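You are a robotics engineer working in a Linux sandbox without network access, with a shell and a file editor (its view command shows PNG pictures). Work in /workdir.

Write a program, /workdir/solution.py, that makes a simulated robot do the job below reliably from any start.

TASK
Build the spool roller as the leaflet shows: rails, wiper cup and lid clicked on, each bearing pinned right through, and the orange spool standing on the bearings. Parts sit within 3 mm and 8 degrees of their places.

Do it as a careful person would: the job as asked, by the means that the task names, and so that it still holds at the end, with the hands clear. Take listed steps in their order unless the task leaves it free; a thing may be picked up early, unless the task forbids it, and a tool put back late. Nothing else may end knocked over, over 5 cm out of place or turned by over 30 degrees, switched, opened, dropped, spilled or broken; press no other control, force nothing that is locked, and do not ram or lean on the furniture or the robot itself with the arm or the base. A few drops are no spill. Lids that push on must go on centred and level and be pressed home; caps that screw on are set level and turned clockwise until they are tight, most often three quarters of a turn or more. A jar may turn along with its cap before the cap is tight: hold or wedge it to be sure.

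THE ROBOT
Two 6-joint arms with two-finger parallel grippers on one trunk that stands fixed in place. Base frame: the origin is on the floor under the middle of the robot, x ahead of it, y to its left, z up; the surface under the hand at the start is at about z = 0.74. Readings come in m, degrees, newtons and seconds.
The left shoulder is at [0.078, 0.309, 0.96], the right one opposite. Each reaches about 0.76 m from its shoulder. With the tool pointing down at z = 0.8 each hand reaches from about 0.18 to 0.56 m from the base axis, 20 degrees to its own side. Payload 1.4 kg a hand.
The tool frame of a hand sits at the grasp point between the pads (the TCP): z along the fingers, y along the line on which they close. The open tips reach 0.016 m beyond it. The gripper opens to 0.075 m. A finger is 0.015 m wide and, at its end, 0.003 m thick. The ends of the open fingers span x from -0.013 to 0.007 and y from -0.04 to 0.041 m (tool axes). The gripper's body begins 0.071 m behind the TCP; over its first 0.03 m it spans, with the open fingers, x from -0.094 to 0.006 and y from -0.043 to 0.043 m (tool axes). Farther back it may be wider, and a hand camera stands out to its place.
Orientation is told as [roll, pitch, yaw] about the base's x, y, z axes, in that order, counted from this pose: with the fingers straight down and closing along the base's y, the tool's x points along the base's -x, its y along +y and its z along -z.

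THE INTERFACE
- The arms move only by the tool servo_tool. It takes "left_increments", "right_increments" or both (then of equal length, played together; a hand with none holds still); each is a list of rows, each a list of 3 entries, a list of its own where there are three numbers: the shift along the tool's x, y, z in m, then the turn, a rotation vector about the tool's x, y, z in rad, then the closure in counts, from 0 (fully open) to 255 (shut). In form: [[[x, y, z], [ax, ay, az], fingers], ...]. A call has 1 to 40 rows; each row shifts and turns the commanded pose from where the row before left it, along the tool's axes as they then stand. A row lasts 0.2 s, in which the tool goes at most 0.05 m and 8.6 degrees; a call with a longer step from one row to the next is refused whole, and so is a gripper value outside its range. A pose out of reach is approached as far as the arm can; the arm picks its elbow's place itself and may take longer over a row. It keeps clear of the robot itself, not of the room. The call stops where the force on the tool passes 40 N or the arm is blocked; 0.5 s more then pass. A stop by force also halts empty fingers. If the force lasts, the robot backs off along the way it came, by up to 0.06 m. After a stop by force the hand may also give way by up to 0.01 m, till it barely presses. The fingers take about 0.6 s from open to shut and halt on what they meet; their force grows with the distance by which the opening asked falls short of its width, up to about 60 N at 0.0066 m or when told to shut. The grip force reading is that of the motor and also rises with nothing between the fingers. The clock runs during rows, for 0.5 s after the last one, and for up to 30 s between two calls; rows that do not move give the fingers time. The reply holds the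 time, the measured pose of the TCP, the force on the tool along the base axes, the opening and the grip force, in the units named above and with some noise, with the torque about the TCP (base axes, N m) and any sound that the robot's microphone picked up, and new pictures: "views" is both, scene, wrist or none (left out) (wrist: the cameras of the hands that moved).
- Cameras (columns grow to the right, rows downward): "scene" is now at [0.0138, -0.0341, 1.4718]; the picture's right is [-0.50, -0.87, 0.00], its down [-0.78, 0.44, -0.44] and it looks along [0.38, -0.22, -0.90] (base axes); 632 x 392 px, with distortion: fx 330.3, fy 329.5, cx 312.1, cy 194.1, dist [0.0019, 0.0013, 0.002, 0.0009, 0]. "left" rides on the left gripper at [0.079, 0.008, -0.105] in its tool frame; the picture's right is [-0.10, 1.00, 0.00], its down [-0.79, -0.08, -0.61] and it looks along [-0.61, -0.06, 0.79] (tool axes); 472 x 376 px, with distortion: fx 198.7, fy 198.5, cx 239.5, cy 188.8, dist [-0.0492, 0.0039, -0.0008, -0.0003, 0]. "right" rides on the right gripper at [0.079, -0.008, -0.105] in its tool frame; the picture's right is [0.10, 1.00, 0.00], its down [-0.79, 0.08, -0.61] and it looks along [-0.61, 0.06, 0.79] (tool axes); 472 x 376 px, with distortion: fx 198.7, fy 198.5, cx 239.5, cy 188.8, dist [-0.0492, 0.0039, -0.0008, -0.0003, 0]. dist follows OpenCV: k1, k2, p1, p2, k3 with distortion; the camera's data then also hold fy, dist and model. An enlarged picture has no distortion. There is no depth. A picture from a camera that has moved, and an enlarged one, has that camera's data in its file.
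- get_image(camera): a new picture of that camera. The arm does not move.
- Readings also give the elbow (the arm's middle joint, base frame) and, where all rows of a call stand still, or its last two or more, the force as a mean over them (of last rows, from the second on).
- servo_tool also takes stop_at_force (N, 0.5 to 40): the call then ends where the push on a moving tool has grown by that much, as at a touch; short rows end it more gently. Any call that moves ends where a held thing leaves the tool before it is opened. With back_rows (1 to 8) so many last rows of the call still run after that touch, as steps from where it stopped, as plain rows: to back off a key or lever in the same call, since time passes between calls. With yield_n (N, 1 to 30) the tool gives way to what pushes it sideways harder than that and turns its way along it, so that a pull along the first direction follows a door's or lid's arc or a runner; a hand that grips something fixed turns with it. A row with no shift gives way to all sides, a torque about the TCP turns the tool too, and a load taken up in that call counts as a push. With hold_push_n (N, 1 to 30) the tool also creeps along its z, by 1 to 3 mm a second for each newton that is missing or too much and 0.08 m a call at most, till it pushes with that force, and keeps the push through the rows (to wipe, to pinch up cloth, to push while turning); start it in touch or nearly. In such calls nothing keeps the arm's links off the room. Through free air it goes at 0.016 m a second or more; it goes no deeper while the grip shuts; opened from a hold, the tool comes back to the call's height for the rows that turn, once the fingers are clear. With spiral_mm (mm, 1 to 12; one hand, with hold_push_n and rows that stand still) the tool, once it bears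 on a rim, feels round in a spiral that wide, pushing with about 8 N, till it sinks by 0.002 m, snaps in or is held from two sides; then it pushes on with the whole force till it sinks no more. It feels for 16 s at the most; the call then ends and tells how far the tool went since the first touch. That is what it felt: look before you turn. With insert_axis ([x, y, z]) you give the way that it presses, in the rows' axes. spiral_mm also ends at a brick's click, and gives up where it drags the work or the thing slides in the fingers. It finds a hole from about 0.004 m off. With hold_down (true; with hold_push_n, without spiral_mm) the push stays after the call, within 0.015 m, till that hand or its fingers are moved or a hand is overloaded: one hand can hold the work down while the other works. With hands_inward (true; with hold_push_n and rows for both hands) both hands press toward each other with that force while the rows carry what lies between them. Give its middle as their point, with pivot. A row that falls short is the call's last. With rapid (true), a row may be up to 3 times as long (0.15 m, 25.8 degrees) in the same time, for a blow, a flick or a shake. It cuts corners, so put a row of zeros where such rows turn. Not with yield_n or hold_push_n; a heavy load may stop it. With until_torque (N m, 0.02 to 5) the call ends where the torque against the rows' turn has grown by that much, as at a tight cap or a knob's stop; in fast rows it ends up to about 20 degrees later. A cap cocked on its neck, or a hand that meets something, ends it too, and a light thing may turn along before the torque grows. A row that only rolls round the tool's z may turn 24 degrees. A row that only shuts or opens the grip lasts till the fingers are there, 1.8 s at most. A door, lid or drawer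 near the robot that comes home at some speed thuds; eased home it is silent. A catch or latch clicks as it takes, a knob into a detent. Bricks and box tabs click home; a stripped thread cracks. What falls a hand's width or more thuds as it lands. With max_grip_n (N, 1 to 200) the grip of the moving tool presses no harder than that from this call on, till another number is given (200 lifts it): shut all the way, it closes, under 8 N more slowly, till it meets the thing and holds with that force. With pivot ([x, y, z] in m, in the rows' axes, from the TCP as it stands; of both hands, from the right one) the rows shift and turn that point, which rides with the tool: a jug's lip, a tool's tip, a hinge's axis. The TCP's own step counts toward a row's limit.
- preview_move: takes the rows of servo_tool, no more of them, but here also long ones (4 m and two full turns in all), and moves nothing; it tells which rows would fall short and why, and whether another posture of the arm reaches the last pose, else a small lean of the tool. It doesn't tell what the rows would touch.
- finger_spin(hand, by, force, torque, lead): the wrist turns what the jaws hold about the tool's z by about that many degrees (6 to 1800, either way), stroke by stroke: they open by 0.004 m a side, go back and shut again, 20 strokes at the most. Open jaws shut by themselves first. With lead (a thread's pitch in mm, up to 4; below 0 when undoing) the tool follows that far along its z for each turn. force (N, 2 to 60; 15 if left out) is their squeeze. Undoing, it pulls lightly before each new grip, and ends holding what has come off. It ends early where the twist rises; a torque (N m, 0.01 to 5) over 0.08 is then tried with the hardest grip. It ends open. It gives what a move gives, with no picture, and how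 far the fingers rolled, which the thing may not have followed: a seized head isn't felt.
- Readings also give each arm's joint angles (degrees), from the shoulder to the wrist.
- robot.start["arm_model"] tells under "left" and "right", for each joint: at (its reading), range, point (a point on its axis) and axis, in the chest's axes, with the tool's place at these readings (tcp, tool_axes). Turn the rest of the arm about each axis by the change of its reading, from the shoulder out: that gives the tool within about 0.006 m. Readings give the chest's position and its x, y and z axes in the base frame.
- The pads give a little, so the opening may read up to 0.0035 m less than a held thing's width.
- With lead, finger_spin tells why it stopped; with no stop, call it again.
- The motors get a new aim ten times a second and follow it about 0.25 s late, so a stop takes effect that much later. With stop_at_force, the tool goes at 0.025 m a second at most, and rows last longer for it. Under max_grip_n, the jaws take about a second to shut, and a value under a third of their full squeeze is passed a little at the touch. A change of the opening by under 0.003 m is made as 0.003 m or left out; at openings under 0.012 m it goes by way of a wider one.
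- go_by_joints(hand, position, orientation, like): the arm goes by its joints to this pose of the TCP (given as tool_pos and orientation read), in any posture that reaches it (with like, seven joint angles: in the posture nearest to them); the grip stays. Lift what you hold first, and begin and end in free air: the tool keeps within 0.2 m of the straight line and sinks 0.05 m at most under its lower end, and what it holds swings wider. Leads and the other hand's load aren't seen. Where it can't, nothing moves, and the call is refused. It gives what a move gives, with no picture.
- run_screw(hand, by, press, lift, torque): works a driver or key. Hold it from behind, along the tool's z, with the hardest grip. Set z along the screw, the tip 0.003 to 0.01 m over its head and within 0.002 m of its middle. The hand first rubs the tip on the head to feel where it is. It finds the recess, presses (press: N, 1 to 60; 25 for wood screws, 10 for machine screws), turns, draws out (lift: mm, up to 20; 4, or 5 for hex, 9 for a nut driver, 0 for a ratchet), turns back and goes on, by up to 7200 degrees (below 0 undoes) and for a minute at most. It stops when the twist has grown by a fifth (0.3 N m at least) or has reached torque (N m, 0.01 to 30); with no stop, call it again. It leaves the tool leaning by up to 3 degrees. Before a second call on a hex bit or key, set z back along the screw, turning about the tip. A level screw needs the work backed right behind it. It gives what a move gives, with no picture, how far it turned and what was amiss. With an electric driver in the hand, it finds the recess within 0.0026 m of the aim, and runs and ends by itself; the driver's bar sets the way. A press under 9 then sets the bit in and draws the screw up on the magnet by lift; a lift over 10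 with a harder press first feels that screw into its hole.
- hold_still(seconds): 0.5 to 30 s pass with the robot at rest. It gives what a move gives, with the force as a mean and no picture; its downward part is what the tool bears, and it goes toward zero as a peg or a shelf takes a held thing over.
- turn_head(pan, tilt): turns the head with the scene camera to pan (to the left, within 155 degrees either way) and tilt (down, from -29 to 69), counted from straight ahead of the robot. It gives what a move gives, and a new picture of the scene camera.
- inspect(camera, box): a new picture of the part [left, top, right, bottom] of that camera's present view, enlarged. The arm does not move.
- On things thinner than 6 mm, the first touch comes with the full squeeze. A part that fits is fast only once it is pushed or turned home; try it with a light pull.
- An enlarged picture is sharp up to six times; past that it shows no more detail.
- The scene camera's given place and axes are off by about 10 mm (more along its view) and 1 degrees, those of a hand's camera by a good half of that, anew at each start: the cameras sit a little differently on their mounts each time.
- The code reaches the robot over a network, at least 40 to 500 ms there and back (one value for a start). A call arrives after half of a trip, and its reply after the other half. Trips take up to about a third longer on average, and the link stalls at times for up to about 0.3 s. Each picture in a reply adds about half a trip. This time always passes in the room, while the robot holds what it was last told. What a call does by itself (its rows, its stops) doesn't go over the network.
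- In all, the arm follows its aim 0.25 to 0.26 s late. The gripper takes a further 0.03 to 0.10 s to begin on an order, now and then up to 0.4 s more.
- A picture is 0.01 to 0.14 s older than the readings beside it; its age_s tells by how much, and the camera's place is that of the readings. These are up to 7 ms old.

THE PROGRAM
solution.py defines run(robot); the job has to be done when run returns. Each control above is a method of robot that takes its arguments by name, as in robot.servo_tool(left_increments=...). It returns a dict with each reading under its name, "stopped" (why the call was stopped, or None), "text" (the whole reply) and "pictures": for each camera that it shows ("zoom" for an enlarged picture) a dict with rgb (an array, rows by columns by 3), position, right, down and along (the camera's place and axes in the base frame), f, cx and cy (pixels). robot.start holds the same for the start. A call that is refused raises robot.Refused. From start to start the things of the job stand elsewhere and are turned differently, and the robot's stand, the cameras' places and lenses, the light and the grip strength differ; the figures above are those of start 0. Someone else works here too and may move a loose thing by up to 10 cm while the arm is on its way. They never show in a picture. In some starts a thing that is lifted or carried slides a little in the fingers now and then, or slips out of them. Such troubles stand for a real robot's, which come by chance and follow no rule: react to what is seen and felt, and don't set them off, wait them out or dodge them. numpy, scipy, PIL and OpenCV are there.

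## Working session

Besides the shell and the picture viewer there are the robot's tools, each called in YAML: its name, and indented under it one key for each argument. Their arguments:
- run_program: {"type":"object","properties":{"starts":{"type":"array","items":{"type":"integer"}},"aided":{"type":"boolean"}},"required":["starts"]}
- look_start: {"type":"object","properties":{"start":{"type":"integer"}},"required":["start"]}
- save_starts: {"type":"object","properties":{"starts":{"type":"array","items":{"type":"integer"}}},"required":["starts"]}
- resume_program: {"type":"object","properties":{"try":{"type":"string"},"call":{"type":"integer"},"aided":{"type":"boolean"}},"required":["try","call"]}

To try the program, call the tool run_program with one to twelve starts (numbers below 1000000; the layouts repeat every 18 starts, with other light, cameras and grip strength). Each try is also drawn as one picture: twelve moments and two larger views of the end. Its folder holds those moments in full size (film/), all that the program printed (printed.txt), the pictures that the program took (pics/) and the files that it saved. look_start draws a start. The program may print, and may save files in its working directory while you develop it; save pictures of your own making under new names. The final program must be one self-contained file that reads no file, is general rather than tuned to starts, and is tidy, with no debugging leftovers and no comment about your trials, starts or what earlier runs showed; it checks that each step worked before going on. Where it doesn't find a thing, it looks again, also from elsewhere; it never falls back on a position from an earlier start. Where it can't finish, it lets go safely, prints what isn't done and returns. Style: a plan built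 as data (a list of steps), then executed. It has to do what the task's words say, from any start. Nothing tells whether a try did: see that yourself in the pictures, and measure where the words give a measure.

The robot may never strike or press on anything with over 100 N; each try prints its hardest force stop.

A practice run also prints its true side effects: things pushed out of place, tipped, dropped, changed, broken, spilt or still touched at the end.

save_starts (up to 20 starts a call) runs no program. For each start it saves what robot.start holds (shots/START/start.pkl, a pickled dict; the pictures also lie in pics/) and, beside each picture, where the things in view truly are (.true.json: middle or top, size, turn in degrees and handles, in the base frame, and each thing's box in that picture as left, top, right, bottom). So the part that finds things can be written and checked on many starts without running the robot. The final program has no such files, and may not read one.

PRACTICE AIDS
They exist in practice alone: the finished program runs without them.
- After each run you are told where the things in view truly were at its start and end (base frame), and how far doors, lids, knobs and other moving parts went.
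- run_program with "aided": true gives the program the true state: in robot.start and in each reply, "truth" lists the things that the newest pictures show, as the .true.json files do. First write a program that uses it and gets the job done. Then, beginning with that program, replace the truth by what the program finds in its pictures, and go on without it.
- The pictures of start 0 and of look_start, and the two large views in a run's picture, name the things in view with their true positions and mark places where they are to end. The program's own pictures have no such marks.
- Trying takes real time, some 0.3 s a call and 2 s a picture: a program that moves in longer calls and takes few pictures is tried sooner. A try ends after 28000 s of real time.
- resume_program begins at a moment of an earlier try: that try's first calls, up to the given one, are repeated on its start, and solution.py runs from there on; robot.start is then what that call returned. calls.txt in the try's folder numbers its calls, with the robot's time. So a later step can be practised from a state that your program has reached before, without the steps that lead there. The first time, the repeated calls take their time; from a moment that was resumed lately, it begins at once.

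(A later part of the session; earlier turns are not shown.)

```bash
cd /workdir && cat src/p1_geom.py src/p2_vision.py
```

```text
"""Builds the spool roller of the leaflet.

The head camera finds the parts, the ruled mat calibrates the arms, and edge models of the parts
are fitted to the hand cameras' pictures before every grip and every fit. PLAN lists the steps.
Lengths are in metres, except where shapes and offsets are written down, which is in millimetres.
"""
from dataclasses import dataclass, field
from functools import lru_cache
from itertools import product

import cv2
import numpy as np
from scipy import ndimage
from scipy.spatial import ConvexHull
from scipy.spatial.transform import Rotation

MM = 0.001
TABLE = 0.74
EX, EY, EZ = np.eye(3)


class Trouble(Exception):
    """An attempt that did not work out."""


# ---------------------------------------------------------------- poses

def unit(v):
    v = np.asarray(v, float)
    return v / np.maximum(np.linalg.norm(v, axis=-1, keepdims=True), 1e-12)


def pose(R=np.eye(3), p=(0, 0, 0)):
    R, p = np.asarray(R, float), np.asarray(p, float)
    T = np.zeros(np.broadcast_shapes(R.shape[:-2], p.shape[:-1]) + (4, 4))
    T[..., :3, :3], T[..., :3, 3], T[..., 3, 3] = R, p, 1
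    return T


def spin(vector):
    """Rotation matrices of rotation vectors."""
    vector = np.asarray(vector, float)
    return Rotation.from_rotvec(vector.reshape(-1, 3)).as_matrix().reshape(vector.shape + (3,))


def turn(axis, degrees):
    return pose(spin(np.radians(degrees)[..., None] * np.asarray(axis)))


def shift(x=0, y=0, z=0):
    return pose(p=np.array([x, y, z]) * MM)


def moved(T, offset):
    return pose(p=offset) @ T


def twist(x):
    """The pose of six numbers: a shift and a rotation vector."""
    return pose(spin(x[..., 3:]), x[..., :3])


def untwist(T):
    turns = Rotation.from_matrix(T[..., :3, :3].reshape(-1, 3, 3)).as_rotvec()
    return np.concatenate([T[..., :3, 3], turns.reshape(T.shape[:-2] + (3,))], -1)


def inv(T):
    return np.linalg.inv(T)


def apply(T, points):
    return np.asarray(points) @ np.swapaxes(T[..., :3, :3], -1, -2) + T[..., None, :3, 3].reshape(
        T.shape[:-2] + (1,) * (np.ndim(points) > 1) + (3,))


def angle(a, b):
    return np.degrees(np.arccos(np.clip((unit(a) * unit(b)).sum(-1), -1, 1)))


def spread(millimetres, degrees):
    """Standard deviations of a pose, along and about three axes."""
    return np.r_[np.ones(3) * millimetres * MM, np.radians(np.ones(3) * degrees)]


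# ---------------------------------------------------------------- shapes

def circle(centre, axis, radius, count):
    u = unit(np.cross(axis, EX if abs(axis[0]) < 0.7 else EY))
    t = np.linspace(0, 2 * np.pi, count, endpoint=False)[:, None]
    return np.asarray(centre) + radius * (np.cos(t) * u + np.sin(t) * np.cross(axis, u))


class Shape:
    """Edges to look for in pictures, and convex solids that hide things and can be bumped into."""

    def __init__(self):
        self.points, self.tangents, self.skin = np.zeros((3, 0, 3))
        self.tubes, self.solids, self.hulls = [], [], []

    def path(self, corners, closed=False):
        corners = np.array(corners, float)
        for a, b in list(zip(corners, np.roll(corners, -1, 0)))[:None if closed else -1]:
            count = max(1, round(np.linalg.norm(b - a) / 0.7))
            t = (np.arange(count)[:, None] + 0.5) / count
            self.points = np.vstack([self.points, (a + t * (b - a)) * MM])
            self.tangents = np.vstack([self.tangents, np.tile(unit(b - a), (count, 1))])
        return self

    def ring(self, centre, axis, radius):
        points = circle(centre, axis, radius, round(9 * radius))
        self.points = np.vstack([self.points, points * MM])
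        self.tangents = np.vstack([self.tangents, unit(np.cross(axis, points - centre))])
        return self

    def solid(self, corners, spacing=6):
        corners = np.array(corners, float) * MM
        hull = ConvexHull(corners)
        self.solids.append(hull.equations[np.unique(hull.equations.round(6), axis=0, return_index=True)[1]])
        self.hulls.append(corners[hull.vertices])
        skin = [corners[hull.vertices]]
        for face in corners[hull.simplices]:
            n = int(np.ptp(face, axis=0).max() / (0.7 * spacing * MM)) + 1
            skin.append(np.array([(i, j, n - i - j) for i in range(n + 1) for j in range(n + 1 - i)]) @ face / n)
        skin = np.vstack(skin)
        sparse = np.unique(np.round(skin / (spacing * MM)), axis=0, return_index=True)[1]
        self.skin = np.vstack([self.skin, skin[np.union1d(sparse, np.arange(len(hull.vertices)))]])
        return self

    def box(self, xs, ys, zs, spacing=6):
        return self.solid(list(product(xs, ys, zs)), spacing)

    def prism(self, outline, offset):
        a = np.array(outline, float)
        self.path(a, True).path(a + offset, True)
        for corner in a:
            self.path([corner, corner + offset])
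        return self.solid([*a, *(a + offset)])

    def lathe(self, profile, rings=(), origin=(0, 0, 0)):
        """A convex body turned about z from (height, radius) pairs; rings tells which of them show."""
        centres = [np.add(origin, h * EZ) for h, _ in profile]
        radii = [r for _, r in profile]
        for k in range(len(profile) - 1):
            self.tubes.append((centres[k] * MM, centres[k + 1] * MM, radii[k] * MM, radii[k + 1] * MM))
        for k in rings:
            self.ring(centres[k], EZ, radii[k])
        return self.solid(np.vstack([circle(c, EZ, r, 24) for c, r in zip(centres, radii)]))

    def edges(self, eye):
        """Points and tangents of all edges, with the outlines of round bodies as seen from the eye."""
        points, tangents = [self.points], [self.tangents]
        for a, b, r0, r1 in self.tubes:
            out = (eye - a) * (1, 1, 0)
            facing = (r0 + (r1 - r0) * (eye - a)[2] / (b - a)[2]) / max(np.linalg.norm(out), 1e-9)
            count = max(1, round(abs(b - a)[2] / (0.7 * MM)))
            t = (np.arange(count)[:, None] + 0.5) / count
            for side in (-1, 1) if abs(facing) < 1 else ():
                n = facing * unit(out) + side * np.sqrt(1 - facing ** 2) * np.cross(EZ, unit(out))
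                line = b - a + (r1 - r0) * n
                points.append(a + r0 * n + t * line)
                tangents.append(np.tile(unit(line), (count, 1)))
        return np.vstack(points), np.vstack(tangents)

    def hides(self, points, eye, grow):
        hidden = np.zeros(len(points), bool)
        for planes in self.solids:
            height = points @ planes[:, :3].T + planes[:, 3] - grow
            rate = (eye - points) @ planes[:, :3].T
            t = -height / np.where(np.abs(rate) < 1e-12, 1e-12, rate)
            hidden |= (np.where(rate < 0, t, 0).max(1, initial=0) < np.where(rate >= 0, t, 1).min(1, initial=1))
        return hidden

    def distance(self, points):
        """The least distance of the points from the solids, if under 30 mm; below zero inside."""
        least = 30 * MM
        for planes, hull in zip(self.solids, self.hulls):
            near = points[((points > hull.min(0) - least) & (points < hull.max(0) + least)).all(1)] \
                if least > 0 else points[((points > hull.min(0)) & (points < hull.max(0))).all(1)]
            if len(near):
                least = min(least, (near @ planes[:, :3].T + planes[:, 3]).max(1).min())
        return least


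def base_shape():
    s = Shape().prism([(91, 27, 0), (82, 36, 0), (-82, 36, 0), (-91, 27, 0),
                       (-91, -27, 0), (-82, -36, 0), (82, -36, 0), (91, -27, 0)], (0, 0, 11.7))
    for x, y in product((8, 38), (-20.5, 20.5)):
        s.lathe([(0, 4), (7, 4), (9, 2.75)], (0, 2), (x, y, 11.7))
    square = np.array([(1, 1, 0), (-1, 1, 0), (-1, -1, 0), (1, -1, 0)])
    foot, top = 5 * square + (-71, 0, 11.7), 3.5 * square + (-71, 0, 20.7)
    return s.prism(foot, (0, 0, 7)).path(top, True).solid([*(foot + (0, 0, 7)), *top])


def rail_shape():
    s = Shape()

    def outline(y):
        return [(-62, y, 0), (-62, y, 22), (-51, y, 35.5), (51, y, 35.5), (62, y, 22), (62, y, 0)]

    for side in (-1, 1):
        outer, inner = side * 10.25, side * 5.15
        s.path(outline(outer), True).path(outline(inner)[1:5]).solid(outline(outer) + outline(inner))
        for end in (-1, 1):
            s.path([(end * 51, inner, 35.5), (end * 51, outer, 35.5)])
            s.ring((end * 42, outer, 27), EY, 5).ring((end * 42, inner, 27), EY, 5)
        s.path([(side * 62, -10.25, 0), (side * 62, 10.25, 0)])
        s.path([(side * 62, -10.25, 22), (side * 62, 10.25, 22)])
        s.path([(side * 57.6, -5.15, 22), (side * 57.6, 5.15, 22)])
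        s.box((side * 57.6, side * 62), (-10.25, 10.25), (0, 22))
    return s.box((-26.3, 26.3), (-10.25, 10.25), (0, 21)).box((-62, 62), (-10.25, 10.25), (0, 11.3))


def bearing_shape():
    s = Shape().lathe([(-4.5, 15), (4.5, 15)], (0, 1))
    for z, radius in product((-4.5, 4.5), (5.1, 7.5, 12.7)):
        s.ring((0, 0, z), EZ, radius)
    return s


def pin_shape():
    return Shape().lathe([(-12, 7), (-11, 8), (0, 8)], (0, 2)).lathe([(0, 4.8), (20.5, 4.8), (23, 3.2)], (1, 2))


def cup_shape():
    s = Shape().lathe([(0, 14.75), (21.5, 14.75)], (0, 1)).lathe([(21.5, 12.05), (27, 12.05), (28, 11.25)], (0, 1, 2))
    return s.ring((0, 0, 28), EZ, 10)


def plug_shape():
    return Shape().lathe([(-13, 8.4), (-12, 9.45), (12, 9.45), (13, 8.4)], (0, 3))


def lid_shape():
    return Shape().lathe([(0, 14.75), (20, 14.75)], (0, 1)).lathe([(20, 3), (24, 3)], (1,))


def spool_shape():
    s = Shape().lathe([(-19, 52.5), (19, 52.5)], (0, 1))
    for side in (-1, 1):
        s.lathe([(side * 19, 70), (side * 22, 70)], (0, 1))
        s.ring((0, 0, side * 22), EZ, 62).ring((0, 0, side * 22), EZ, 28.5)
    return s


def on_both_fingers(gap, *corners):
    return [[(x, side * (y + gap / 2), z) for x, y, z in corners] for side in (-1, 1)]


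def finger_outline(gap):
    """The edges of the fingers that the hand's camera sees, in the tool's frame."""
    s = Shape()
    for line in (((6, -0.1, 15.2), (-7.3, -0.1, 15.2), (-44.9, 1.8, -28)), ((6, 3, 14.5), (6, 6.1, -3)),
                 ((6, 7.85, -12), (6, 15.4, -30)), ((6, 0.9, 15.5), (6, 2, 15.5))):
        for corners in on_both_fingers(gap, *line):
            s.path(corners)
    return s


@lru_cache(None)
def hand_shape(gap, with_camera=False):
    """The fingers at an opening in mm and the gripper's body, in the tool's frame."""
    s = Shape().box((-94, 12), (-52, 52), (-170, -68), 14)
    knee = ((6.5, 0, -10), (6.5, 7.5, -10), (-29.5, 0, -10), (-29.5, 4, -10))
    for corners in on_both_fingers(gap, (6.3, 0, 15.5), (6.3, 3, 15.5), (-7.3, 0, 15.5), (-7.3, 2.5, 15.5), *knee):
        s.solid(corners, 2.5)
    for corners in on_both_fingers(gap, *knee, (9, 0, -65), (9, 31, -65), (-78, 0, -65), (-78, 12, -65)):
        s.solid(corners, 7)
    camera = [(x, y, z) for x, z in ((98, -89), (113, -110), (70, -145), (55, -122)) for y in (-26, 26)]
    return s.solid(camera, 10) if with_camera else s


# ---------------------------------------------------------------- pictures

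def camera_pose(picture):
    u, _, v = np.linalg.svd(np.array([picture["right"], picture["down"], picture["along"]]).T)
    return pose(u @ v, picture["position"])


def picture_box(picture, direction, zoom):
    """The box of a camera's view that is centred on a direction in the camera's frame."""
    size = np.array(picture["rgb"].shape[1::-1], float)
    slope = direction[:2] / max(direction[2], 1e-3)
    slope = slope * (1 + picture["dist"][0] * min(slope @ slope, 2))
    half = size / zoom / 2
    middle = np.clip((picture["cx"], picture["cy"]) + picture["f"] * slope, half, size - half)
    return [*(middle - half).tolist(), *(middle + half).tolist()]


def sample(image, pixels):
    flat = pixels.reshape(-1, 2).astype(np.float32)
    rows = np.pad(flat, ((0, 1000 - len(flat) % 1000), (0, 0))).reshape(-1, 1000, 2)
    values = cv2.remap(image, rows[..., 0], rows[..., 1], cv2.INTER_LINEAR, borderMode=cv2.BORDER_REPLICATE)
    return values.reshape((-1,) + image.shape[2:])[:len(flat)].reshape(pixels.shape[:-1] + image.shape[2:])


def blur(image, sigma):
    return cv2.GaussianBlur(image.astype(np.float32), (0, 0), sigma)


class View:
    """A picture without distortion, and the pose T of its camera."""

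    def __init__(self, picture):
        self.rgb, self.f, self.centre = picture["rgb"], picture["f"], np.array([picture["cx"], picture["cy"]])
        self.size = np.array(self.rgb.shape[1::-1])
        self.T = camera_pose(picture)
        self.soft = blur(self.rgb, 0.7)
        r, g, b = np.moveaxis(blur(self.rgb, 1.5) + 4, 2, 0)
        self.mat = (g > 1.12 * r) & (g > 0.98 * b) & (b > 0.9 * r)
        self.tensors = {}

    @property
    def eye(self):
        return self.T[:3, 3]

    def pixels(self, points):
        local = (points - self.eye) @ self.T[:3, :3]
        return self.centre + self.f * local[..., :2] / np.maximum(local[..., 2:], 1e-3)

    def rays(self, pixels):
        slopes = (np.asarray(pixels, float) - self.centre) / self.f
        return np.concatenate([slopes, np.ones(slopes.shape[:-1] + (1,))], -1) @ self.T[:3, :3].T

    def ground(self, pixels, height=0.0):
        rays = self.rays(pixels)
        return self.eye + rays * (TABLE + height - self.eye[2]) / np.minimum(rays[..., 2:], -1e-3)

    def shows(self, points, border=4):
        pixels = self.pixels(points)
        return ((pixels > border) & (pixels < self.size - 1 - border)).all(-1)

    def tensor(self, sigma):
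        """Products of the relative colour gradients, with the mat's own lines left out."""
        if sigma not in self.tensors:
            image = blur(self.rgb, sigma)
            gy, gx = np.gradient(image, axis=(0, 1)) / (image.mean(2, keepdims=True) + 30) * 2.5 * sigma
            products = np.dstack([(gx * gx).sum(2), (gx * gy).sum(2), (gy * gy).sum(2)])
            products[ndimage.binary_erosion(self.mat, iterations=int(sigma) + 2, border_value=1)] = 0
            self.tensors[sigma] = products.astype(np.float32)
        return self.tensors[sigma]


# ---------------------------------------------------------------- the ruled mat

CELL = 0.02
BOLD_EVERY = 5


def line_points(view, sigma):
    """Pixels on the middle of the mat's lines, with their normals and strengths."""
    grey = np.log(view.rgb.astype(np.float32).mean(2) + 8)
    gx, gy, xx, yy, xy = (ndimage.gaussian_filter(grey, sigma, order=order)
                          for order in ((0, 1), (1, 0), (0, 2), (2, 0), (1, 1)))
    bend = (xx + yy) / 2 - np.hypot((xx - yy) / 2, xy)
    heading = 0.5 * np.arctan2(2 * xy, xx - yy) + np.pi / 2
    normal = np.dstack([np.cos(heading), np.sin(heading)])
    step = normal * (-(gx * normal[..., 0] + gy * normal[..., 1]) / np.minimum(bend, -1e-9))[..., None]
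    on_mat = ndimage.binary_erosion(ndimage.binary_closing(view.mat, iterations=2), iterations=2)
    found = on_mat & (bend * sigma ** 2 < -0.012) & (np.abs(step) < 0.55).all(2)
    return np.argwhere(found)[:, ::-1] + step[found], normal[found], -bend[found]


def straight_pieces(view, pixels, normals, sigma):
    """Groups line points into straight pieces: the axis each point's line crosses (or -1), and the pieces."""
    local = np.c_[(pixels - view.centre) / view.f, np.ones(len(pixels))]
    planes = unit(np.cross(local, np.c_[-normals[:, 1], normals[:, 0], 0 * normals[:, 0]])) @ view.T[:3, :3].T
    usable = (np.abs(planes[:, :2]).min(1) < 0.25) & (unit(view.rays(pixels))[:, 2] < -0.3)
    crosses, pieces = np.full(len(pixels), -1), []
    for axis in (0, 1):
        chosen = np.nonzero(usable & (np.abs(planes[:, :2]).argmax(1) == axis))[0]
        where = tuple(np.round(pixels[chosen]).astype(int).clip(0, view.size - 1).T[::-1])
        mask = np.zeros(view.rgb.shape[:2], np.uint8)
        mask[where] = 1
        labels = cv2.connectedComponents(cv2.dilate(mask, np.ones((2, 2))))[1][where]
        for label in np.nonzero(np.bincount(labels) >= 7)[0]:
            members = chosen[labels == label]
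            middle = local[members].mean(0)
            _, sizes, directions = np.linalg.svd(local[members] - middle, full_matrices=False)
            if sizes[1] * view.f / np.sqrt(len(members)) < 0.5 * sigma:
                pieces.append((*unit(np.cross(middle, directions[0])), 1 - axis, 0.5 / (sizes[0] * view.f) + 0.003))
                crosses[members] = axis
    return crosses, np.array(pieces).reshape(-1, 5)


def locate_on_mat(view, origin, doubt):
    """The camera's pose from the mat's lines, or None. Bold lines cross at the origin; doubt is
    how far off view.T may be."""
    height = view.eye[2] - TABLE
    sigma = float(np.clip(0.35 * MM * view.f / (1.4 * height), 1, 2))
    pixels, normals, strengths = line_points(view, sigma)
    crosses, pieces = straight_pieces(view, pixels, normals, sigma)
    if min(np.sum(pieces[:, 3] == axis) for axis in (0, 1)) < 8:
        return None
    R, runs, noise = view.T[:3, :3], np.eye(3)[pieces[:, 3].astype(int)], pieces[:, 4]
    for scale in (0.2, 0.1, 0.05, 0.03, 0.02, 0.01, 0.005, 0.005):
        planes = pieces[:, :3] @ R.T
        errors, J = (planes * runs).sum(1), np.cross(planes, runs)
        weights = 1 / noise ** 2 / (1 + (errors / (scale + noise)) ** 2) ** 2
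        R = spin(-np.linalg.solve(J.T * weights @ J + 400 * np.eye(3), J.T * weights @ errors)) @ R
    used = crosses >= 0
    local, strengths = view.rays(pixels[used]) @ view.T[:3, :3], strengths[used]
    crosses = crosses[used]
    across, rays = np.eye(3)[crosses], local @ R.T
    heights = height + np.linspace(-1, 1, 161) * min(0.2 * height, 3 * doubt)
    waves = np.exp(2j * np.pi * heights[:, None] * (rays * across).sum(1) / -rays[:, 2] / CELL) * unit(rays)[:, 2] ** 4
    waves = waves @ across[:, :2]
    best = np.abs(waves).sum(1).argmax()
    eye = np.r_[origin - np.angle(waves[best]) * CELL / 2 / np.pi, TABLE + heights[best]]
    eye[:2] += CELL * np.round((view.eye[:2] - eye[:2]) / CELL)
    for scale in sigma * np.array([3, 2, 1.5, 1, 0.7, 0.5, 0.4, 0.4, 0.4]):
        rays = local @ R.T
        depth = (TABLE - eye[2]) / rays[:, 2]
        line = ((eye + rays * depth[:, None] - np.r_[origin, 0]) * across).sum(1) / CELL
        slope = across - np.outer((rays * across).sum(1) / rays[:, 2], EZ)
        gain = view.f / depth / np.linalg.norm((slope @ R)[:, :2], axis=1)
        errors = (line - np.round(line)) * CELL * gain
        J = np.c_[slope, np.cross(rays * depth[:, None], slope)] * gain[:, None]
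        weights = (gain * CELL > 5 * sigma) / (1 + (errors / scale) ** 2) ** 2
        normal = J.T * weights @ J + np.eye(6)
        step = -np.linalg.solve(normal, J.T * weights @ errors)
        eye, R = eye + step[:3], spin(step[3:]) @ R
    good = np.abs(errors) < 0.6 * sigma
    log("   mat", len(pieces), "inl %.2f" % good.mean(), "sd", np.sqrt(np.diag(inv(normal))[:3]) / MM, "d", (eye - view.eye) / MM)  #D
    if good.mean() < 0.7 or np.sqrt(np.diag(inv(normal))[:3]).max() > 1.2 * MM + 0.002 * height:
        return None
    steps = np.arange(-2, 3)
    for axis in (0, 1):
        lines = [strengths[good & (crosses == axis) & ((np.round(line) + k) % BOLD_EVERY == 0)] for k in steps]
        bold = np.array([np.median(s) if len(s) > 15 else np.nan for s in lines])
        evidence = np.nan_to_num(np.clip(15 * (bold / np.median(strengths[crosses == axis]) - 1.3), -5, 8))
        eye[axis] += CELL * steps[np.argmax(evidence - 0.5 * ((eye[axis] + CELL * steps - view.eye[axis]) / doubt) ** 2)]
        log("   bold", evidence.round(1))  #D
    return pose(R, eye)


# ---------------------------------------------------------------- fitting shapes to edges

def visible_edges(view, bodies, others, spacing=3):
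    """Points and tangents on the edges of bodies (shape and pose each) that the view shows."""
    found = []
    for k, (shape, T) in enumerate(bodies):
        eye = apply(inv(T), view.eye)
        stride = max(1, round(spacing * np.linalg.norm(eye) / view.f / (0.7 * MM)))
        points, tangents = (a[::stride] for a in shape.edges(eye))
        seen = view.shows(apply(T, points))
        seen[seen] = ~shape.hides(points[seen], eye, -0.15 * MM)
        points = apply(T, points)
        for other, place in [*bodies[:k], *bodies[k + 1:]]:
            seen[seen] = ~other.hides(apply(inv(place), points[seen]), apply(inv(place), view.eye), -0.15 * MM)
        for other, place in others:
            seen[seen] = ~other.hides(apply(inv(place), points[seen]), apply(inv(place), view.eye), 0.4 * MM)
        found.append(np.c_[points, tangents @ T[:3, :3].T][seen])
    return np.hsplit(np.vstack(found), 2)


def edge_pixels(view, points, tangents):
    pixels = view.pixels(points)
    along = unit(view.pixels(points + 1e-4 * tangents) - pixels)
    return pixels, along[..., ::-1] * (-1, 1)


def nearest_edges(view, pixels, normals, radius):
    """For each pixel, the way along its normal to the likeliest edge, and how clear that edge is."""
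    offsets = np.arange(-radius - 1.5, radius + 1.6, 0.5)
    along = normals[:, ::-1] * (1, -1)
    profile = sum(sample(view.soft, (pixels + k * along)[:, None] + offsets[:, None] * normals[:, None])
                  for k in (-1.5, 0, 1.5)) / 3
    rise = np.linalg.norm(profile[:, 4:] - profile[:, :-4], axis=2)
    peak = (rise[:, 1:-1] >= rise[:, :-2]) & (rise[:, 1:-1] > rise[:, 2:])
    contrast = peak * rise[:, 1:-1] / (profile[:, 3:-3].mean(2) + 30)
    offsets = offsets[3:-3]
    best = (np.minimum(contrast, 0.35) * np.exp(-0.5 * (offsets / (0.6 * radius)) ** 2)).argmax(1)
    rows = np.arange(len(pixels))
    a, b, c = (rise[rows, best + k] for k in range(3))
    return (offsets[best] + 0.25 * (a - c) / np.minimum(a - 2 * b + c, -1e-6),
            np.clip((contrast[rows, best] - 0.04) / 0.12, 0, 1))


def edge_support(view, points, tangents, sigma):
    """How well the picture's edges run along the given ones, from 0 to 1 (for many poses at once)."""
    pixels, normals = edge_pixels(view, points, tangents)
    xx, xy, yy = np.moveaxis(sample(view.tensor(sigma), pixels), -1, 0)
    nx, ny = np.moveaxis(normals, -1, 0)
    across = np.maximum(xx * nx * nx + 2 * xy * nx * ny + yy * ny * ny, 0)
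    strength = np.maximum(np.sqrt(across) - 1.5 * np.sqrt(np.maximum(xx + yy - across, 0)), 0)
    return (strength / (strength + 0.08) * view.shows(points, 0)).mean(-1)


@dataclass
class Fit:
    change: np.ndarray      # carries the poses that were assumed to the poses that are seen
    match: float            # the share of the edge points that lie on an edge
    count: int              # the number of edge points in view
    surprise: float         # the squared size of the change, in standard deviations


def refine(view, bodies, others, frame, doubt, x, radii):
    """Pulls the bodies onto the picture's edges, starting from the twist x in the frame."""
    back, match, points = inv(frame), 0.0, []
    for radius in radii:
        change = frame @ twist(x) @ back
        points, tangents = visible_edges(view, [(s, change @ T) for s, T in bodies], others)
        if len(points) < 10:
            break
        pixels, normals = edge_pixels(view, points, tangents)
        offsets, clarity = nearest_edges(view, pixels, normals, radius)
        goal, local = (pixels * normals).sum(1) + offsets, apply(back @ inv(change), points)
        for scale in radius / np.array([2, 3, 4]):
            errors = (view.pixels(apply(frame @ twist(x + 1e-5 * np.eye(7, 6, -1)), local)) * normals).sum(2) - goal
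            errors, J = errors[0], (errors[1:] - errors[0]).T / 1e-5
            weights = 0.4 * clarity / (1 + (errors / scale) ** 2) ** 2 / max(scale, 1) ** 2
            x = x - np.linalg.solve(J.T * weights @ J + np.diag(doubt ** -2), J.T * weights @ errors + x / doubt ** 2)
        match = float(np.mean((clarity > 0.15) * np.exp(-0.5 * (errors / 0.8) ** 2)))
    return Fit(frame @ twist(x) @ back, match, len(points), float(np.sum((x / doubt) ** 2)))


def fit(view, bodies, others, frame, doubt, seeds=4):
    """Fits bodies that move as one, and may be off by the standard deviations in doubt along and about
    the frame's axes. Many poses are scored first, and the best are refined."""
    points, tangents = visible_edges(view, bodies, others)
    if len(points) < 10:
        return Fit(np.eye(4), 0.0, len(points), 0.0)
    some = slice(None, None, 1 + len(points) // 120)
    points, tangents = apply(inv(frame), points[some]), tangents[some] @ frame[:3, :3]
    random = np.random.default_rng(0)
    guesses, width = np.zeros((1, 6)), 1.3
    unmoved = view.pixels(apply(frame, points))
    for _ in range(3):
        x = np.vstack([guesses, guesses[random.integers(len(guesses), size=900)]
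                       + width * doubt * random.normal(size=(900, 6))])
        places = frame @ twist(x)
        placed = apply(places, points)
        pixels = view.pixels(placed)
        sigma = int(np.clip(np.median(np.abs(pixels - unmoved)) * width / 6, 1, 4))
        score = edge_support(view, placed, tangents @ np.swapaxes(places[:, :3, :3], 1, 2), sigma)
        score -= 0.003 * ((x / doubt) ** 2).sum(1)
        kept = []
        for k in np.argsort(-score)[:200]:
            if len(kept) < 2 * seeds and all(np.abs(pixels[k] - pixels[j]).mean() > 1.2 * sigma for j in kept):
                kept.append(k)
        guesses, width = x[kept], width / 2.8
    fits = [refine(view, bodies, others, frame, doubt, x, (4, 3)) for x in [np.zeros(6), *guesses[:seeds]]]
    best = max(fits, key=lambda f: f.match - 0.003 * f.surprise)
    best = refine(view, bodies, others, frame, doubt, untwist(inv(frame) @ best.change @ frame), (3, 2, 2))
    show_fit(view, bodies, others, frame, best)  #D
    return best
```

```bash
cd /workdir && cat src/p3_arm.py
```

```text
# ---------------------------------------------------------------- arms

STIFFNESS = np.array([80, 80, 80, 10, 10, 10.0])                  # N m per radian of each joint
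FRICTION = np.radians([0.28, 0.25, 0.13, 0.15, 0.25, 0.25])        # how far each joint trails its aim
PLAY = np.radians(0.13)                                            # slack in the first joint's gear
SAG = np.array([0, -0.02, 0.03, -0.05, 0, 0])                      # flex per metre of lever
ERROR_SIZES = np.r_[[0.04] * 6, [0.015] * 3, [0.012] * 2, spread(1.2, 0.5)]
FINGERS_DOWN = turn(EY, 180)
REAL_JOINTS = [0, 1, 3, 4, 5, 6]
WIDE_OPEN = 75


def dragged(drag, step):
    """Where joints stand within their friction, from -1 to 1, after a step."""
    return drag + (np.sign(step) - drag) * (1 - np.exp(-(step / np.radians(0.4)) ** 2))


class Chain:
    """An arm's nominal kinematics, with the joints counted alike for both arms."""

    def __init__(self, model, chest):
        axes, points = (np.array(model[key])[REAL_JOINTS] for key in ("axis", "point"))
        mirror = np.sign(axes[0, 2])
        self.signs, self.zero = np.array([mirror, 1, 1, 1, mirror, mirror]), np.array([0, 0, 0, 0, 90, 0])
        self.low, self.high = np.sort(np.radians(self.signs * (np.array(model["range"])[REAL_JOINTS].T - self.zero)), 0)
        self.origin = np.array(chest) + np.r_[points[0, :2], points[1, 2]]
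        wrist = points[4] + axes[4] * ((points[3] - points[4]) @ axes[4])
        links = np.diff([np.r_[points[0, :2], points[1, 2]], *points[1:4], wrist], axis=0)
        self.lengths = np.linalg.norm(links, axis=1)
        self.bend = np.radians(model["at"][1] + model["at"][3] - angle(links[2], EZ))
        self.tip = np.array(model["tool_axes"]) @ (model["tcp"] - wrist)

    def reading(self, q):
        return np.insert(np.degrees(q) * self.signs + self.zero, 2, 0).tolist()

    def frames(self, q):
        """The tool's pose, and a point on and the direction of each joint's axis."""
        q = np.moveaxis(np.asarray(q), -1, 0)[..., None]
        out, side = np.cos(q[0]) * EX + np.sin(q[0]) * EY, np.cos(q[0]) * EY - np.sin(q[0]) * EX
        points = [self.origin + 0 * out]
        for length, pitch in zip(self.lengths, (np.pi / 2, q[1], q[1] + q[2] - self.bend, q[1] + q[2] + q[3])):
            points.append(points[-1] + length * (np.sin(pitch) * out + np.cos(pitch) * EZ))
        R = spin(q[0] * EZ) @ spin(pitch * EY) @ spin(q[4] * EX)
        axes = [EZ + 0 * out, side, side, side, R[..., 0], R[..., 2]]
        R = R @ spin(q[5] * EZ)
        return pose(R, points[-1] + R @ self.tip), np.stack(points + points[-1:], -2), np.stack(axes, -2)

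    def forward(self, q):
        return self.frames(q)[0]

    def levers(self, q, point=None):
        """How the tool's centre, or another point of it, moves with each joint."""
        T, points, axes = self.frames(q)
        return np.cross(axes, (T[..., :3, 3] if point is None else point)[..., None, :] - points)

    def inverse(self, T):
        """The joints for poses of the tool; not a number where the arm is too short."""
        wrist = T[..., :3, 3] - T[..., :3, :3] @ self.tip - self.origin
        heading = np.arctan2(wrist[..., 1], wrist[..., 0])
        R = spin(-heading[..., None] * EZ) @ T[..., :3, :3]
        pitch = np.arctan2(R[..., 0, 2], R[..., 2, 2]) % (2 * np.pi)
        offset, upper, fore, hand = self.lengths
        out = np.hypot(wrist[..., 0], wrist[..., 1]) - offset - hand * np.sin(pitch)
        up = wrist[..., 2] - hand * np.cos(pitch)
        cosine = (out ** 2 + up ** 2 - upper ** 2 - fore ** 2) / (2 * upper * fore)
        elbow = np.arccos(np.where(np.abs(cosine) < 0.985, cosine, np.nan))
        shoulder = np.arctan2(out, up) - np.arctan2(fore * np.sin(elbow), upper + fore * np.cos(elbow))
        return np.stack([heading, shoulder, elbow + self.bend, pitch - shoulder - elbow - self.bend,
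                         -np.arcsin(R[..., 1, 2].clip(-1, 1)), np.arctan2(R[..., 1, 0], R[..., 1, 1])], -1)

    def room(self, q):
        """Degrees left to the nearest joint limit."""
        return np.nan_to_num(np.degrees(np.minimum(q - self.low, self.high - q).min(-1)), nan=-90)


class Arm:
    """One arm with its camera. Poses are the true ones, in the frame that the mat gives."""

    def __init__(self, robot, side):
        self.robot, self.side, self.picture = robot, side, robot.start["pictures"][side]
        self.chain = Chain(robot.start["arm_model"][side], robot.start["chest position"])
        self.q = self.aim = self.motors = self.chain.inverse(self.read_pose(robot.start))
        self.given_mount = inv(self.read_pose(robot.start)) @ camera_pose(self.picture)
        self.mount = self.given_mount
        self.errors, self.local, self.sightings = np.zeros(len(ERROR_SIZES)), np.eye(4), []
        self.drag = np.zeros(6)
        self.bias = np.zeros(6)         # how far each joint rests from its aim, friction aside
        self.closure, self.gap, self.squeeze, self.in_step = 0, WIDE_OPEN, 200, False

    # ---- where the arm is

    def read_pose(self, reply):
        R = Rotation.from_euler("xyz", reply[self.side + "_orientation"], degrees=True).as_matrix()
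        return pose(R, reply[self.side + "_tool_pos"]) @ FINGERS_DOWN

    def note(self, motors):
        q = np.r_[np.clip(self.q[0], motors[0] - PLAY, motors[0] + PLAY), motors[1:]]
        self.drag, self.q, self.motors = dragged(self.drag, q - self.q), q, motors

    def read(self, reply):
        self.note(self.chain.inverse(self.read_pose(reply)))
        self.gap = reply[self.side + "_finger_gap"] / MM
        log_reply(self, reply)  #D

    def flex(self, q, errors):
        return errors[:6] + (SAG + np.r_[0, errors[6:9], 0, 0]) * self.chain.levers(q)[..., 2]

    def model(self, q, errors):
        return moved(self.chain.forward(q + self.flex(q, errors)), np.r_[errors[9:11], 0]) @ twist(errors[11:])

    def pose_at(self, q):
        return self.model(q, self.errors) @ self.local

    @property
    def pose(self):
        return self.pose_at(self.q)

    def joints_for(self, T):
        true = self.chain.inverse(moved(T @ inv(twist(self.errors[11:]) @ self.local), -np.r_[self.errors[9:11], 0]))
        safe = np.nan_to_num(true)
        return true - self.flex(safe - self.flex(safe, self.errors), self.errors)

    def lean_into(self, q, force, point=None):
        """How far the joints' aims must lie beyond them for the tool to press with a force."""
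        return self.chain.levers(np.nan_to_num(q), point) @ force / STIFFNESS

    def learn(self, seen):
        """Takes in a sighting of the tool's true pose and fits the arm's errors to all sightings."""
        self.sightings.append((self.q, seen))
        joints, poses = map(np.array, zip(*self.sightings[-40:]))
        for _ in range(3):
            trials = self.errors + 1e-5 * np.eye(len(self.errors) + 1, len(self.errors), -1)
            misses = np.array([untwist(inv(self.model(joints, e)) @ poses) for e in trials]) / spread(0.8, 0.2)
            miss, J = misses[0].ravel(), (misses[1:] - misses[0]).reshape(len(self.errors), -1).T / 1e-5
            weights = 1 / np.sqrt(1 + (miss / 3) ** 2)
            self.errors = self.errors - np.linalg.solve(J.T * weights @ J + np.diag(ERROR_SIZES ** -2),
                                                        J.T * weights @ miss + self.errors / ERROR_SIZES ** 2)
        self.local = inv(self.model(self.q, self.errors)) @ seen

    # ---- looking

    def look(self, point, zoom):
        direction = apply(inv(self.pose @ self.mount), point)
        reply = self.robot.inspect(camera=self.side, box=picture_box(self.picture, direction, zoom))
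        view = View(reply["pictures"]["zoom"])
        self.note(self.chain.inverse(view.T @ inv(self.given_mount)))
        view.T = self.pose @ self.mount
        keep_view(view, self, reply)  #D
        return view

    def take_bearings(self, view, origin):
        """Corrects the view and the arm's pose by the mat's lines; tells whether they could be read."""
        T = locate_on_mat(view, origin, (15 if len(self.sightings) < 2 else 5) * MM)
        if T is not None:
            view.T = T
            self.learn(T @ inv(self.mount))
            log("   learn", self.side, "local", untwist(self.local) / spread(1, 1))  #D
        return T is not None

    def hand(self):
        return hand_shape(round(self.gap)), self.pose

    def find_fingers(self):
        """Measures where the camera sits, from the outline of the open fingers."""
        view = self.look(apply(self.pose, -8 * MM * EZ), 2.2)
        frame = pose(view.T[:3, :3], self.pose[:3, 3])
        found = fit(view, [(finger_outline(self.gap), self.pose)], [], frame, spread((4, 4, 7), 0.3), seeds=8)
        if found.match > 0.6:
            self.mount = inv(found.change @ self.pose) @ view.T
        return found.match > 0.6

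    # ---- moving

    def play(self, aims, pace=1.0, **options):
        """Leads the joints' aims through a list of postures; tells whether all of it was played."""
        rows, last = [], self.chain.forward(self.aim)
        for aim in aims:
            aim = np.clip(aim, self.chain.low + 0.01, self.chain.high - 0.01)
            way = np.linspace(self.aim, aim, 9)
            steps = untwist(inv(self.chain.forward(way[:-1])) @ self.chain.forward(way[1:])) / spread(30, 6.5)
            count = int(8 * np.linalg.norm(steps.reshape(-1, 3), axis=1).max() / pace) + 1
            for T in self.chain.forward(np.linspace(self.aim, aim, count + 1)[1:]):
                step = untwist(inv(last) @ T).tolist()
                rows.append([step[:3], step[3:], self.closure])
                last = T
            self.aim = aim
        for first in range(0, len(rows), 40):
            reply = self.robot.servo_tool(**{self.side + "_increments": rows[first:first + 40]}, **options)
            self.read(reply)
            if reply["stopped"] or " short" in reply["text"]:
                self.aim, self.bias, self.in_step = self.q, np.zeros(6), False
                return False
        return True

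    def get_in_step(self):
        """After a stop the robot's own aim is only roughly known: in free air, gives it a new one."""
        if not self.in_step:
            aim = np.clip(self.q, self.chain.low + 0.03, self.chain.high - 0.03)
            T = self.chain.forward(aim) @ inv(FINGERS_DOWN)
            self.read(self.robot.go_by_joints(
                hand=self.side, position=T[:3, 3].tolist(), like=self.chain.reading(aim),
                orientation=Rotation.from_matrix(T[:3, :3]).as_euler("xyz", degrees=True).tolist()))
            self.aim, self.bias, self.in_step = aim, np.zeros(6), True

    def aims_along(self, way):
        """Aims that carry the joints through the postures in spite of their friction."""
        aims, q, drag = [], self.q, self.drag
        for goal in way:
            drag = dragged(drag, goal - q)
            self.bias = self.bias * np.exp(-np.abs(goal - q).max() / np.radians(15))
            aims.append(goal + self.bias + FRICTION * drag)
            q = goal
        return aims

    def play_freely(self, aims, pace=1.0):
        """Plays aims in free air, and learns by how much the joints stay behind."""
        done = self.play(aims, pace)
        if done:
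            self.bias = np.clip(self.aim - self.q - FRICTION * self.drag, -0.03, 0.03)
        return done

    def follow(self, way, pace=1.0):
        return self.play_freely(self.aims_along(way), pace)

    def line_to(self, T, step=12 * MM):
        start = self.pose
        x = untwist(inv(start) @ T)
        count = int(max(np.linalg.norm(x[:3]) / step, np.linalg.norm(x[3:]) / 0.08)) + 1
        way = self.joints_for(start @ twist(np.linspace(0, 1, count + 1)[1:, None] * x))
        if self.chain.room(way).min() < -1.5:
            raise Trouble("a straight move leaves the arm's reach")
        return way

    def move(self, T):
        return self.follow(self.line_to(T))

    def nudge(self, offset):
        aim = self.chain.inverse(moved(self.chain.forward(self.aim), 0.7 * offset))
        if np.isnan(aim).any():
            return False
        heading = np.sign(aim[0] - self.aim[0]) * min(1, abs(aim[0] - self.aim[0]) / np.radians(0.06))
        aim[0] += 0.7 * (PLAY * heading - abs(heading) * (self.motors[0] - self.q[0]))
        return self.play_freely([aim])

    def settle(self, T, point, tolerance, tries=4):
        """Moves to a pose and corrects until a point there is within the tolerance (mm along x, y, z)."""
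        change = untwist(inv(self.pose) @ T)
        done = self.move(T) if np.abs(change / spread(2.5, 0.8)).max() > 1 else True
        for _ in range(tries):
            miss = apply(self.pose @ inv(T), point) - point
            log("   settle", miss / MM)  #D
            if not done or np.linalg.norm(miss / MM / tolerance) < 1:
                break
            done = self.nudge(-miss)
        return done

    def press(self, T, force, point, steps=1):
        """Aims at a pose, and beyond it so that a point there presses with a force."""
        q = self.joints_for(T)
        goal = self.aims_along([q])[0] + self.lean_into(q, force, point)
        return self.play(np.linspace(self.aim, goal, steps + 1)[1:])

    def set_fingers(self, gap, squeeze=200):
        """Opens the fingers to a gap in mm, or shuts them (gap 0) with at most the squeeze in newtons."""
        self.closure = round(255 * (1 - min(gap, WIDE_OPEN) / WIDE_OPEN))
        options = {"max_grip_n": squeeze} if squeeze != self.squeeze else {}
        self.squeeze = squeeze
        self.play([self.aim] * 2, **options)
```

```bash
cd /workdir && cat src/p4_parts.py src/p6_reach.py src/dbg.py; ls src; cat src/p0*.py
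```

```text
# ---------------------------------------------------------------- parts, grips and seats

@dataclass
class Grip:
    hold: np.ndarray        # the part's pose in the tool's frame
    width: float            # mm
    cost: float = 0.0


def grip(anchor, closing, approach, pad, width, cost=0.0):
    """The grip that puts a point of the part (mm) between the pads at pad (the tool's x and z, mm)."""
    R = np.c_[np.cross(closing, approach), closing, approach]
    return Grip(shift(pad[0], 0, pad[1]) @ inv(pose(R, np.array(anchor) * MM)), width, cost)


def from_above(lean):
    return spin(-np.radians(lean) * EY) @ -EZ


@dataclass
class Kind:
    name: str
    shape: Shape
    symmetries: np.ndarray
    grips: list
    squeeze: float = 200


ROUND = turn(EZ, np.arange(0, 360, 5))
ROUND_BOTH_WAYS = np.concatenate([ROUND, turn(EX, 180) @ ROUND])
LEANS = range(0, 50, 5)

BASE = Kind("base", base_shape(), np.eye(4)[None], [])
RAIL = Kind("rail", rail_shape(), turn(EZ, [0, 180]),
            [grip((0, 0, 22), EY, from_above(a), (-2, 4), 20.5) for a in LEANS])
BEARING = Kind("bearing", bearing_shape(), ROUND_BOTH_WAYS, [grip((0, 0, 0), EZ, EX, (1.5, 18), 9)])
PIN = Kind("pin", pin_shape(), ROUND,
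           [grip((0, 0, -6), EY, from_above(90 + a), (-0.5, 10.5), 16, abs(a - 10) / 20) for a in (0, 5, 10)])
CUP = Kind("cup", cup_shape(), ROUND, [grip((0, 0, 13), EY, from_above(a), (0, 8), 29.5) for a in LEANS])
PLUG = Kind("plug", plug_shape(), ROUND, [grip((0, 0, 7), EY, from_above(a), (1, 11), 18.9) for a in LEANS], 12)
LID = Kind("lid", lid_shape(), ROUND, [grip((0, 0, 12), EY, from_above(a), (0, 8), 29.5) for a in LEANS])
SPOOL = Kind("spool", spool_shape(), ROUND_BOTH_WAYS, [grip((0, 0, 0), EZ, EX, (-3, 50), 44)])


@dataclass(eq=False)
class Part:
    kind: Kind
    pose: np.ndarray
    fitted: bool = False

    @property
    def body(self):
        return self.kind.shape, self.pose

    @property
    def middle(self):
        return apply(self.pose, self.kind.shape.skin.mean(0))


@dataclass
class Seat:
    """Where a part belongs, in the base plate's frame, and how it gets there."""
    name: str
    kind: Kind
    pose: np.ndarray
    way_in: np.ndarray
    travel: float           # mm from the first touch to the seat
    push: float = 0         # newtons that it takes to click home
    let_go: float = 0       # mm short of the seat from where it may fall in


DECK = 11.7
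AXLE = DECK + 27
SIDES = {"left": 1, "right": -1}
ENDS = {"far": 65, "near": -19}
ON_EDGE = turn(EX, 90)

PLAN = [
    *(Seat(f"{side} rail", RAIL, shift(23, 20.5 * y, DECK), -EZ, 9, push=28) for side, y in SIDES.items()),
    *(Seat(f"{end} {side} bearing", BEARING, shift(x, 20.5 * y, AXLE - 0.7) @ ON_EDGE, -EZ, 24.2, let_go=12)
      for (end, x), (side, y) in product(ENDS.items(), SIDES.items())),
    *(Seat(f"{end} {side} pin", PIN, shift(x, 30.75 * y, AXLE) @ turn(EX, 90 * y), -y * EY, 23, let_go=12)
      for (end, x), (side, y) in product(ENDS.items(), SIDES.items())),
    Seat("wiper cup", CUP, shift(-71, 0, DECK), -EZ, 9, push=28),
    Seat("felt plug", PLUG, shift(-71, 0, DECK + 25), -EZ, 17, let_go=5),
    Seat("wiper lid", LID, shift(-71, 0, DECK + 22), -EZ, 16, push=28),
    Seat("spool", SPOOL, shift(23, 0, AXLE + 73.9) @ ON_EDGE, -EZ, 14),
]


# ---------------------------------------------------------------- choosing grips and ways

LOOK_BACK = 55      # mm that the hand stands back from a part to look at it
SLACK = 7           # mm between each open finger and the part


def clearance(points, bodies):
    """The least distance of points from the table and from the bodies."""
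    least = points[:, 2].min() - TABLE
    for shape, T in bodies:
        least = min(least, shape.distance(apply(inv(T), points)))
    return least


def hand_is_clear(poses, gap, bodies):
    """Whether the hand keeps off everything; the farther from the fingertips, the wider the berth."""
    skin = hand_shape(round(gap), True).skin
    for zone, margin in ((skin[:, 2] >= -11 * MM, 1.0 * MM), (skin[:, 2] < -11 * MM, 3 * MM), (skin[:, 2] < -60 * MM, 7 * MM)):
        if clearance(apply(np.array(poses), skin[zone]).reshape(-1, 3), bodies) < margin:
            return False
    return True


def awkwardness(arm, poses, offsets, force=np.zeros(3)):
    """The cost of tool poses for an arm that also has to reach them shifted by the offsets."""
    q = arm.joints_for(poses)
    room = np.min([arm.chain.room(arm.joints_for(moved(poses, d))) for d in offsets] + [arm.chain.room(q)], 0)
    room = np.minimum(room, arm.chain.room(q + arm.lean_into(q, force)) + 3)
    tilt = angle(poses[..., :3, 2], -EZ)
    wrist = np.nan_to_num(np.degrees(q[..., 4:]))
    cost = (tilt / 30) ** 2 + 3 * np.exp(-room.clip(0) / 5) + (wrist[..., 0] / 60) ** 2 + (wrist[..., 1] / 120) ** 2
    return np.where((room > 2.5) & (tilt < 62), cost, np.inf)


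def cheapest(poses, costs, is_clear):
    for k in np.argsort(costs)[:24]:
        if np.isfinite(costs[k]) and is_clear(poses[k]):
            return costs[k], poses[k]
    return np.inf, None


def best_pick(arm, part, hold, width, bodies):
    """The cost and the tool's pose for taking a part in a given hold."""
    poses = part.pose @ part.kind.symmetries @ inv(hold)
    costs = awkwardness(arm, poses, [22 * MM * EZ, -LOOK_BACK * MM * poses[:, :3, 2]])
    return cheapest(poses, costs, lambda T: hand_is_clear(
        [T @ shift(z=-d) for d in (0, 10, 25, LOOK_BACK)], width + 2 * SLACK, bodies))


def best_place(arm, seat, frame, hold, width, bodies):
    """The cost and the tool's pose for putting a held part on its seat."""
    way_in = frame[:3, :3] @ seat.way_in
    poses = frame @ seat.pose @ seat.kind.symmetries @ inv(hold)
    out = -way_in * (seat.travel + 8) * MM
    costs = awkwardness(arm, poses, [out, -25 * MM * poses[:, :3, 2]], way_in * seat.push)
    ends = -way_in * seat.let_go * MM
    return cheapest(poses, costs, lambda T: hand_is_clear(
        [moved(T, ends), moved(T, out), moved(T, ends) @ shift(z=-20)], width + 6, bodies))


def way_through_air(arm, goal, load, bodies):
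    """Postures from where the arm is to the goal, as low as keeps the hand and its load clear."""
    skin = np.vstack([hand_shape(round(arm.gap), True).skin, *(apply(T, s.skin) for s, T in load)])
    ends = np.array([arm.q, arm.joints_for(goal)])
    if not arm.chain.room(ends[1]) > -1:
        raise Trouble("a place is out of the arm's reach")
    up = np.zeros((2, 6))
    up[:, 1:3] = EZ @ np.linalg.pinv(arm.chain.levers(ends)[:, 1:3], rcond=0.05)
    at_ends = [clearance(apply(T, skin), bodies) for T in arm.pose_at(ends)]
    best, widest = None, -np.inf
    for rise in ((0, 0), (20, 20), (40, 40), (0, 60), (60, 0), (70, 70), (40, 120), (120, 40), (120, 120), (180, 180)):
        tops = np.clip(ends + up * np.array(rise)[:, None] * MM, arm.chain.low + 0.03, arm.chain.high - 0.03)
        corners = [ends[0], *tops, ends[1]]
        way = np.vstack([np.linspace(a, b, int(np.abs((b - a) * STIFFNESS ** 0.5).max() / 0.3) + 2)[1:]
                         for a, b in zip(corners, corners[1:]) if np.abs(b - a).max() > 1e-6] or ends[1:])
        poses = arm.pose_at(way)
        from_ends = np.linalg.norm(poses[:, None, :3, 3] - arm.pose_at(ends)[:, :3, 3], axis=2)
        wanted = np.minimum((at_ends + 0.15 * from_ends).min(1) - 1.5 * MM, 20 * MM)
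        spare = np.inf
        for T, need in zip(poses, wanted):
            spare = min(spare, clearance(apply(T, skin), bodies) - need)
            if spare < widest:
                break
        if spare > widest:
            best, widest = way, spare
        if widest >= 0:
            break
    log("   way rise", rise, "spare %.1f" % (widest / MM), len(best))  #D
    return best


import pickle, os, time
np.set_printoptions(precision=2, suppress=True, linewidth=200)
DBG = dict(out=None, n=0, views=[], moves=[], calls=0, tag='', t=0, fits=0, truth=None)
def log(*a):
    if DBG['out'] is None: DBG['out'] = open('log.txt', 'w')
    print(*a, file=DBG['out'], flush=True)
def log_reply(arm, reply):
    DBG['t'] = reply['time_s']; DBG['last'] = {k: v for k, v in reply.items() if k != 'pictures'}
    DBG['moves'].append((arm.side, arm.aim.copy(), arm.q.copy(), reply[arm.side + '_ft_force'], arm.gap, DBG['tag']))
    extra = [l for l in reply['text'].split('\n') if l and not l.startswith(('left_', 'right_', 'left joints', 'right joints', 'chest', 'head', 'time_s', 'truth', 'stops so far'))]
    if extra or reply['stopped']: log('   !!', reply['time_s'], reply['stopped'], extra)
def keep_view(view, arm, reply):
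    DBG['n'] += 1; view.n = DBG['n']; DBG['fits'] = 0
    if reply.get('truth'): DBG['truth'] = reply['truth']
    os.makedirs('v', exist_ok=True)
    side = getattr(arm, 'side', 'head')
    pickle.dump(dict(picture=reply['pictures']['zoom'], T=view.T.copy(), side=side, tag=DBG['tag'], tool=getattr(arm, 'pose', None), gap=getattr(arm, 'gap', None), truth=reply.get('truth')), open('v/%03d.pkl' % view.n, 'wb'))
    log('  view', view.n, side, DBG['tag'], 't', DBG['t'], 'call', DBG['calls'])
def overlay(view, bodies, others, im=None, colour=(0, 0, 255)):
    im = view.rgb[..., ::-1].copy() if im is None else im
    for a in view.pixels(visible_edges(view, bodies, others, 5)[0]): cv2.circle(im, tuple(np.round(a * 16).astype(int)), 8, colour, -1, cv2.LINE_AA, 4)
    return im
def show_fit(view, bodies, others, frame, best):
    log('   fit match %.2f n %d surprise %.1f' % (best.match, best.count, best.surprise), untwist(inv(frame) @ best.change @ frame) / spread(1, 1))
    if not hasattr(view, 'n'): return
    view.drawn = overlay(view, [(s, best.change @ T) for s, T in bodies], others, getattr(view, 'drawn', None), [(0, 0, 255), (255, 0, 255), (0, 255, 255)][DBG['fits'] % 3])
    DBG['fits'] += 1
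    cv2.imwrite('v/%03d.png' % view.n, view.drawn)
def save_view(view): cv2.imwrite('v/%03d.png' % view.n, getattr(view, 'drawn', view.rgb[..., ::-1]))
class Counted:
    def __init__(s, robot): s.robot = robot; s.start = robot.start; s.Refused = robot.Refused
    def __getattr__(s, name):
        if name in ('robot',) or name.startswith('__'): raise AttributeError(name)
        f = getattr(s.robot, name)
        def call(**kw):
            DBG['calls'] += 1
            return f(**kw)
        return call
    def __getstate__(s): return {}
def checkpoint(job, name):
    DBG['tag'] = name; log('==', name, 't', DBG['t'], 'call', DBG['calls'])
    with open('cp_%s.pkl' % name.replace(' ', '_'), 'wb') as f: Saver(f).dump((job, DBG['calls'], DBG['n']))
    pickle.dump(DBG['moves'], open('moves.pkl', 'wb'))
def named():
    G = {k: v for k, v in globals().items() if isinstance(v, (Kind, Shape)) or (isinstance(v, type) and v.__module__ == __name__)}
    G.update({'seat ' + x.name: x for x in PLAN}); G.update({'shape ' + v.name: v.shape for v in list(G.values()) if isinstance(v, Kind)})
    return G
class Saver(pickle.Pickler):
    def __init__(s, f): super().__init__(f); s.ids = {id(v): k for k, v in named().items()}
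    def persistent_id(s, o): return 'robot' if isinstance(o, Counted) else s.ids.get(id(o))
def load(robot, path):
    G = dict(named(), robot=robot)
    class Loader(pickle.Unpickler):
        def persistent_load(s, k): return G[k]
    job, DBG['calls'], DBG['n'] = Loader(open(path, 'rb')).load()
    return job
dbg.py
p1_geom.py
p2_vision.py
p3_arm.py
p4_parts.py
p6_reach.pycat: 'src/p0*.py': No such file or directory
```

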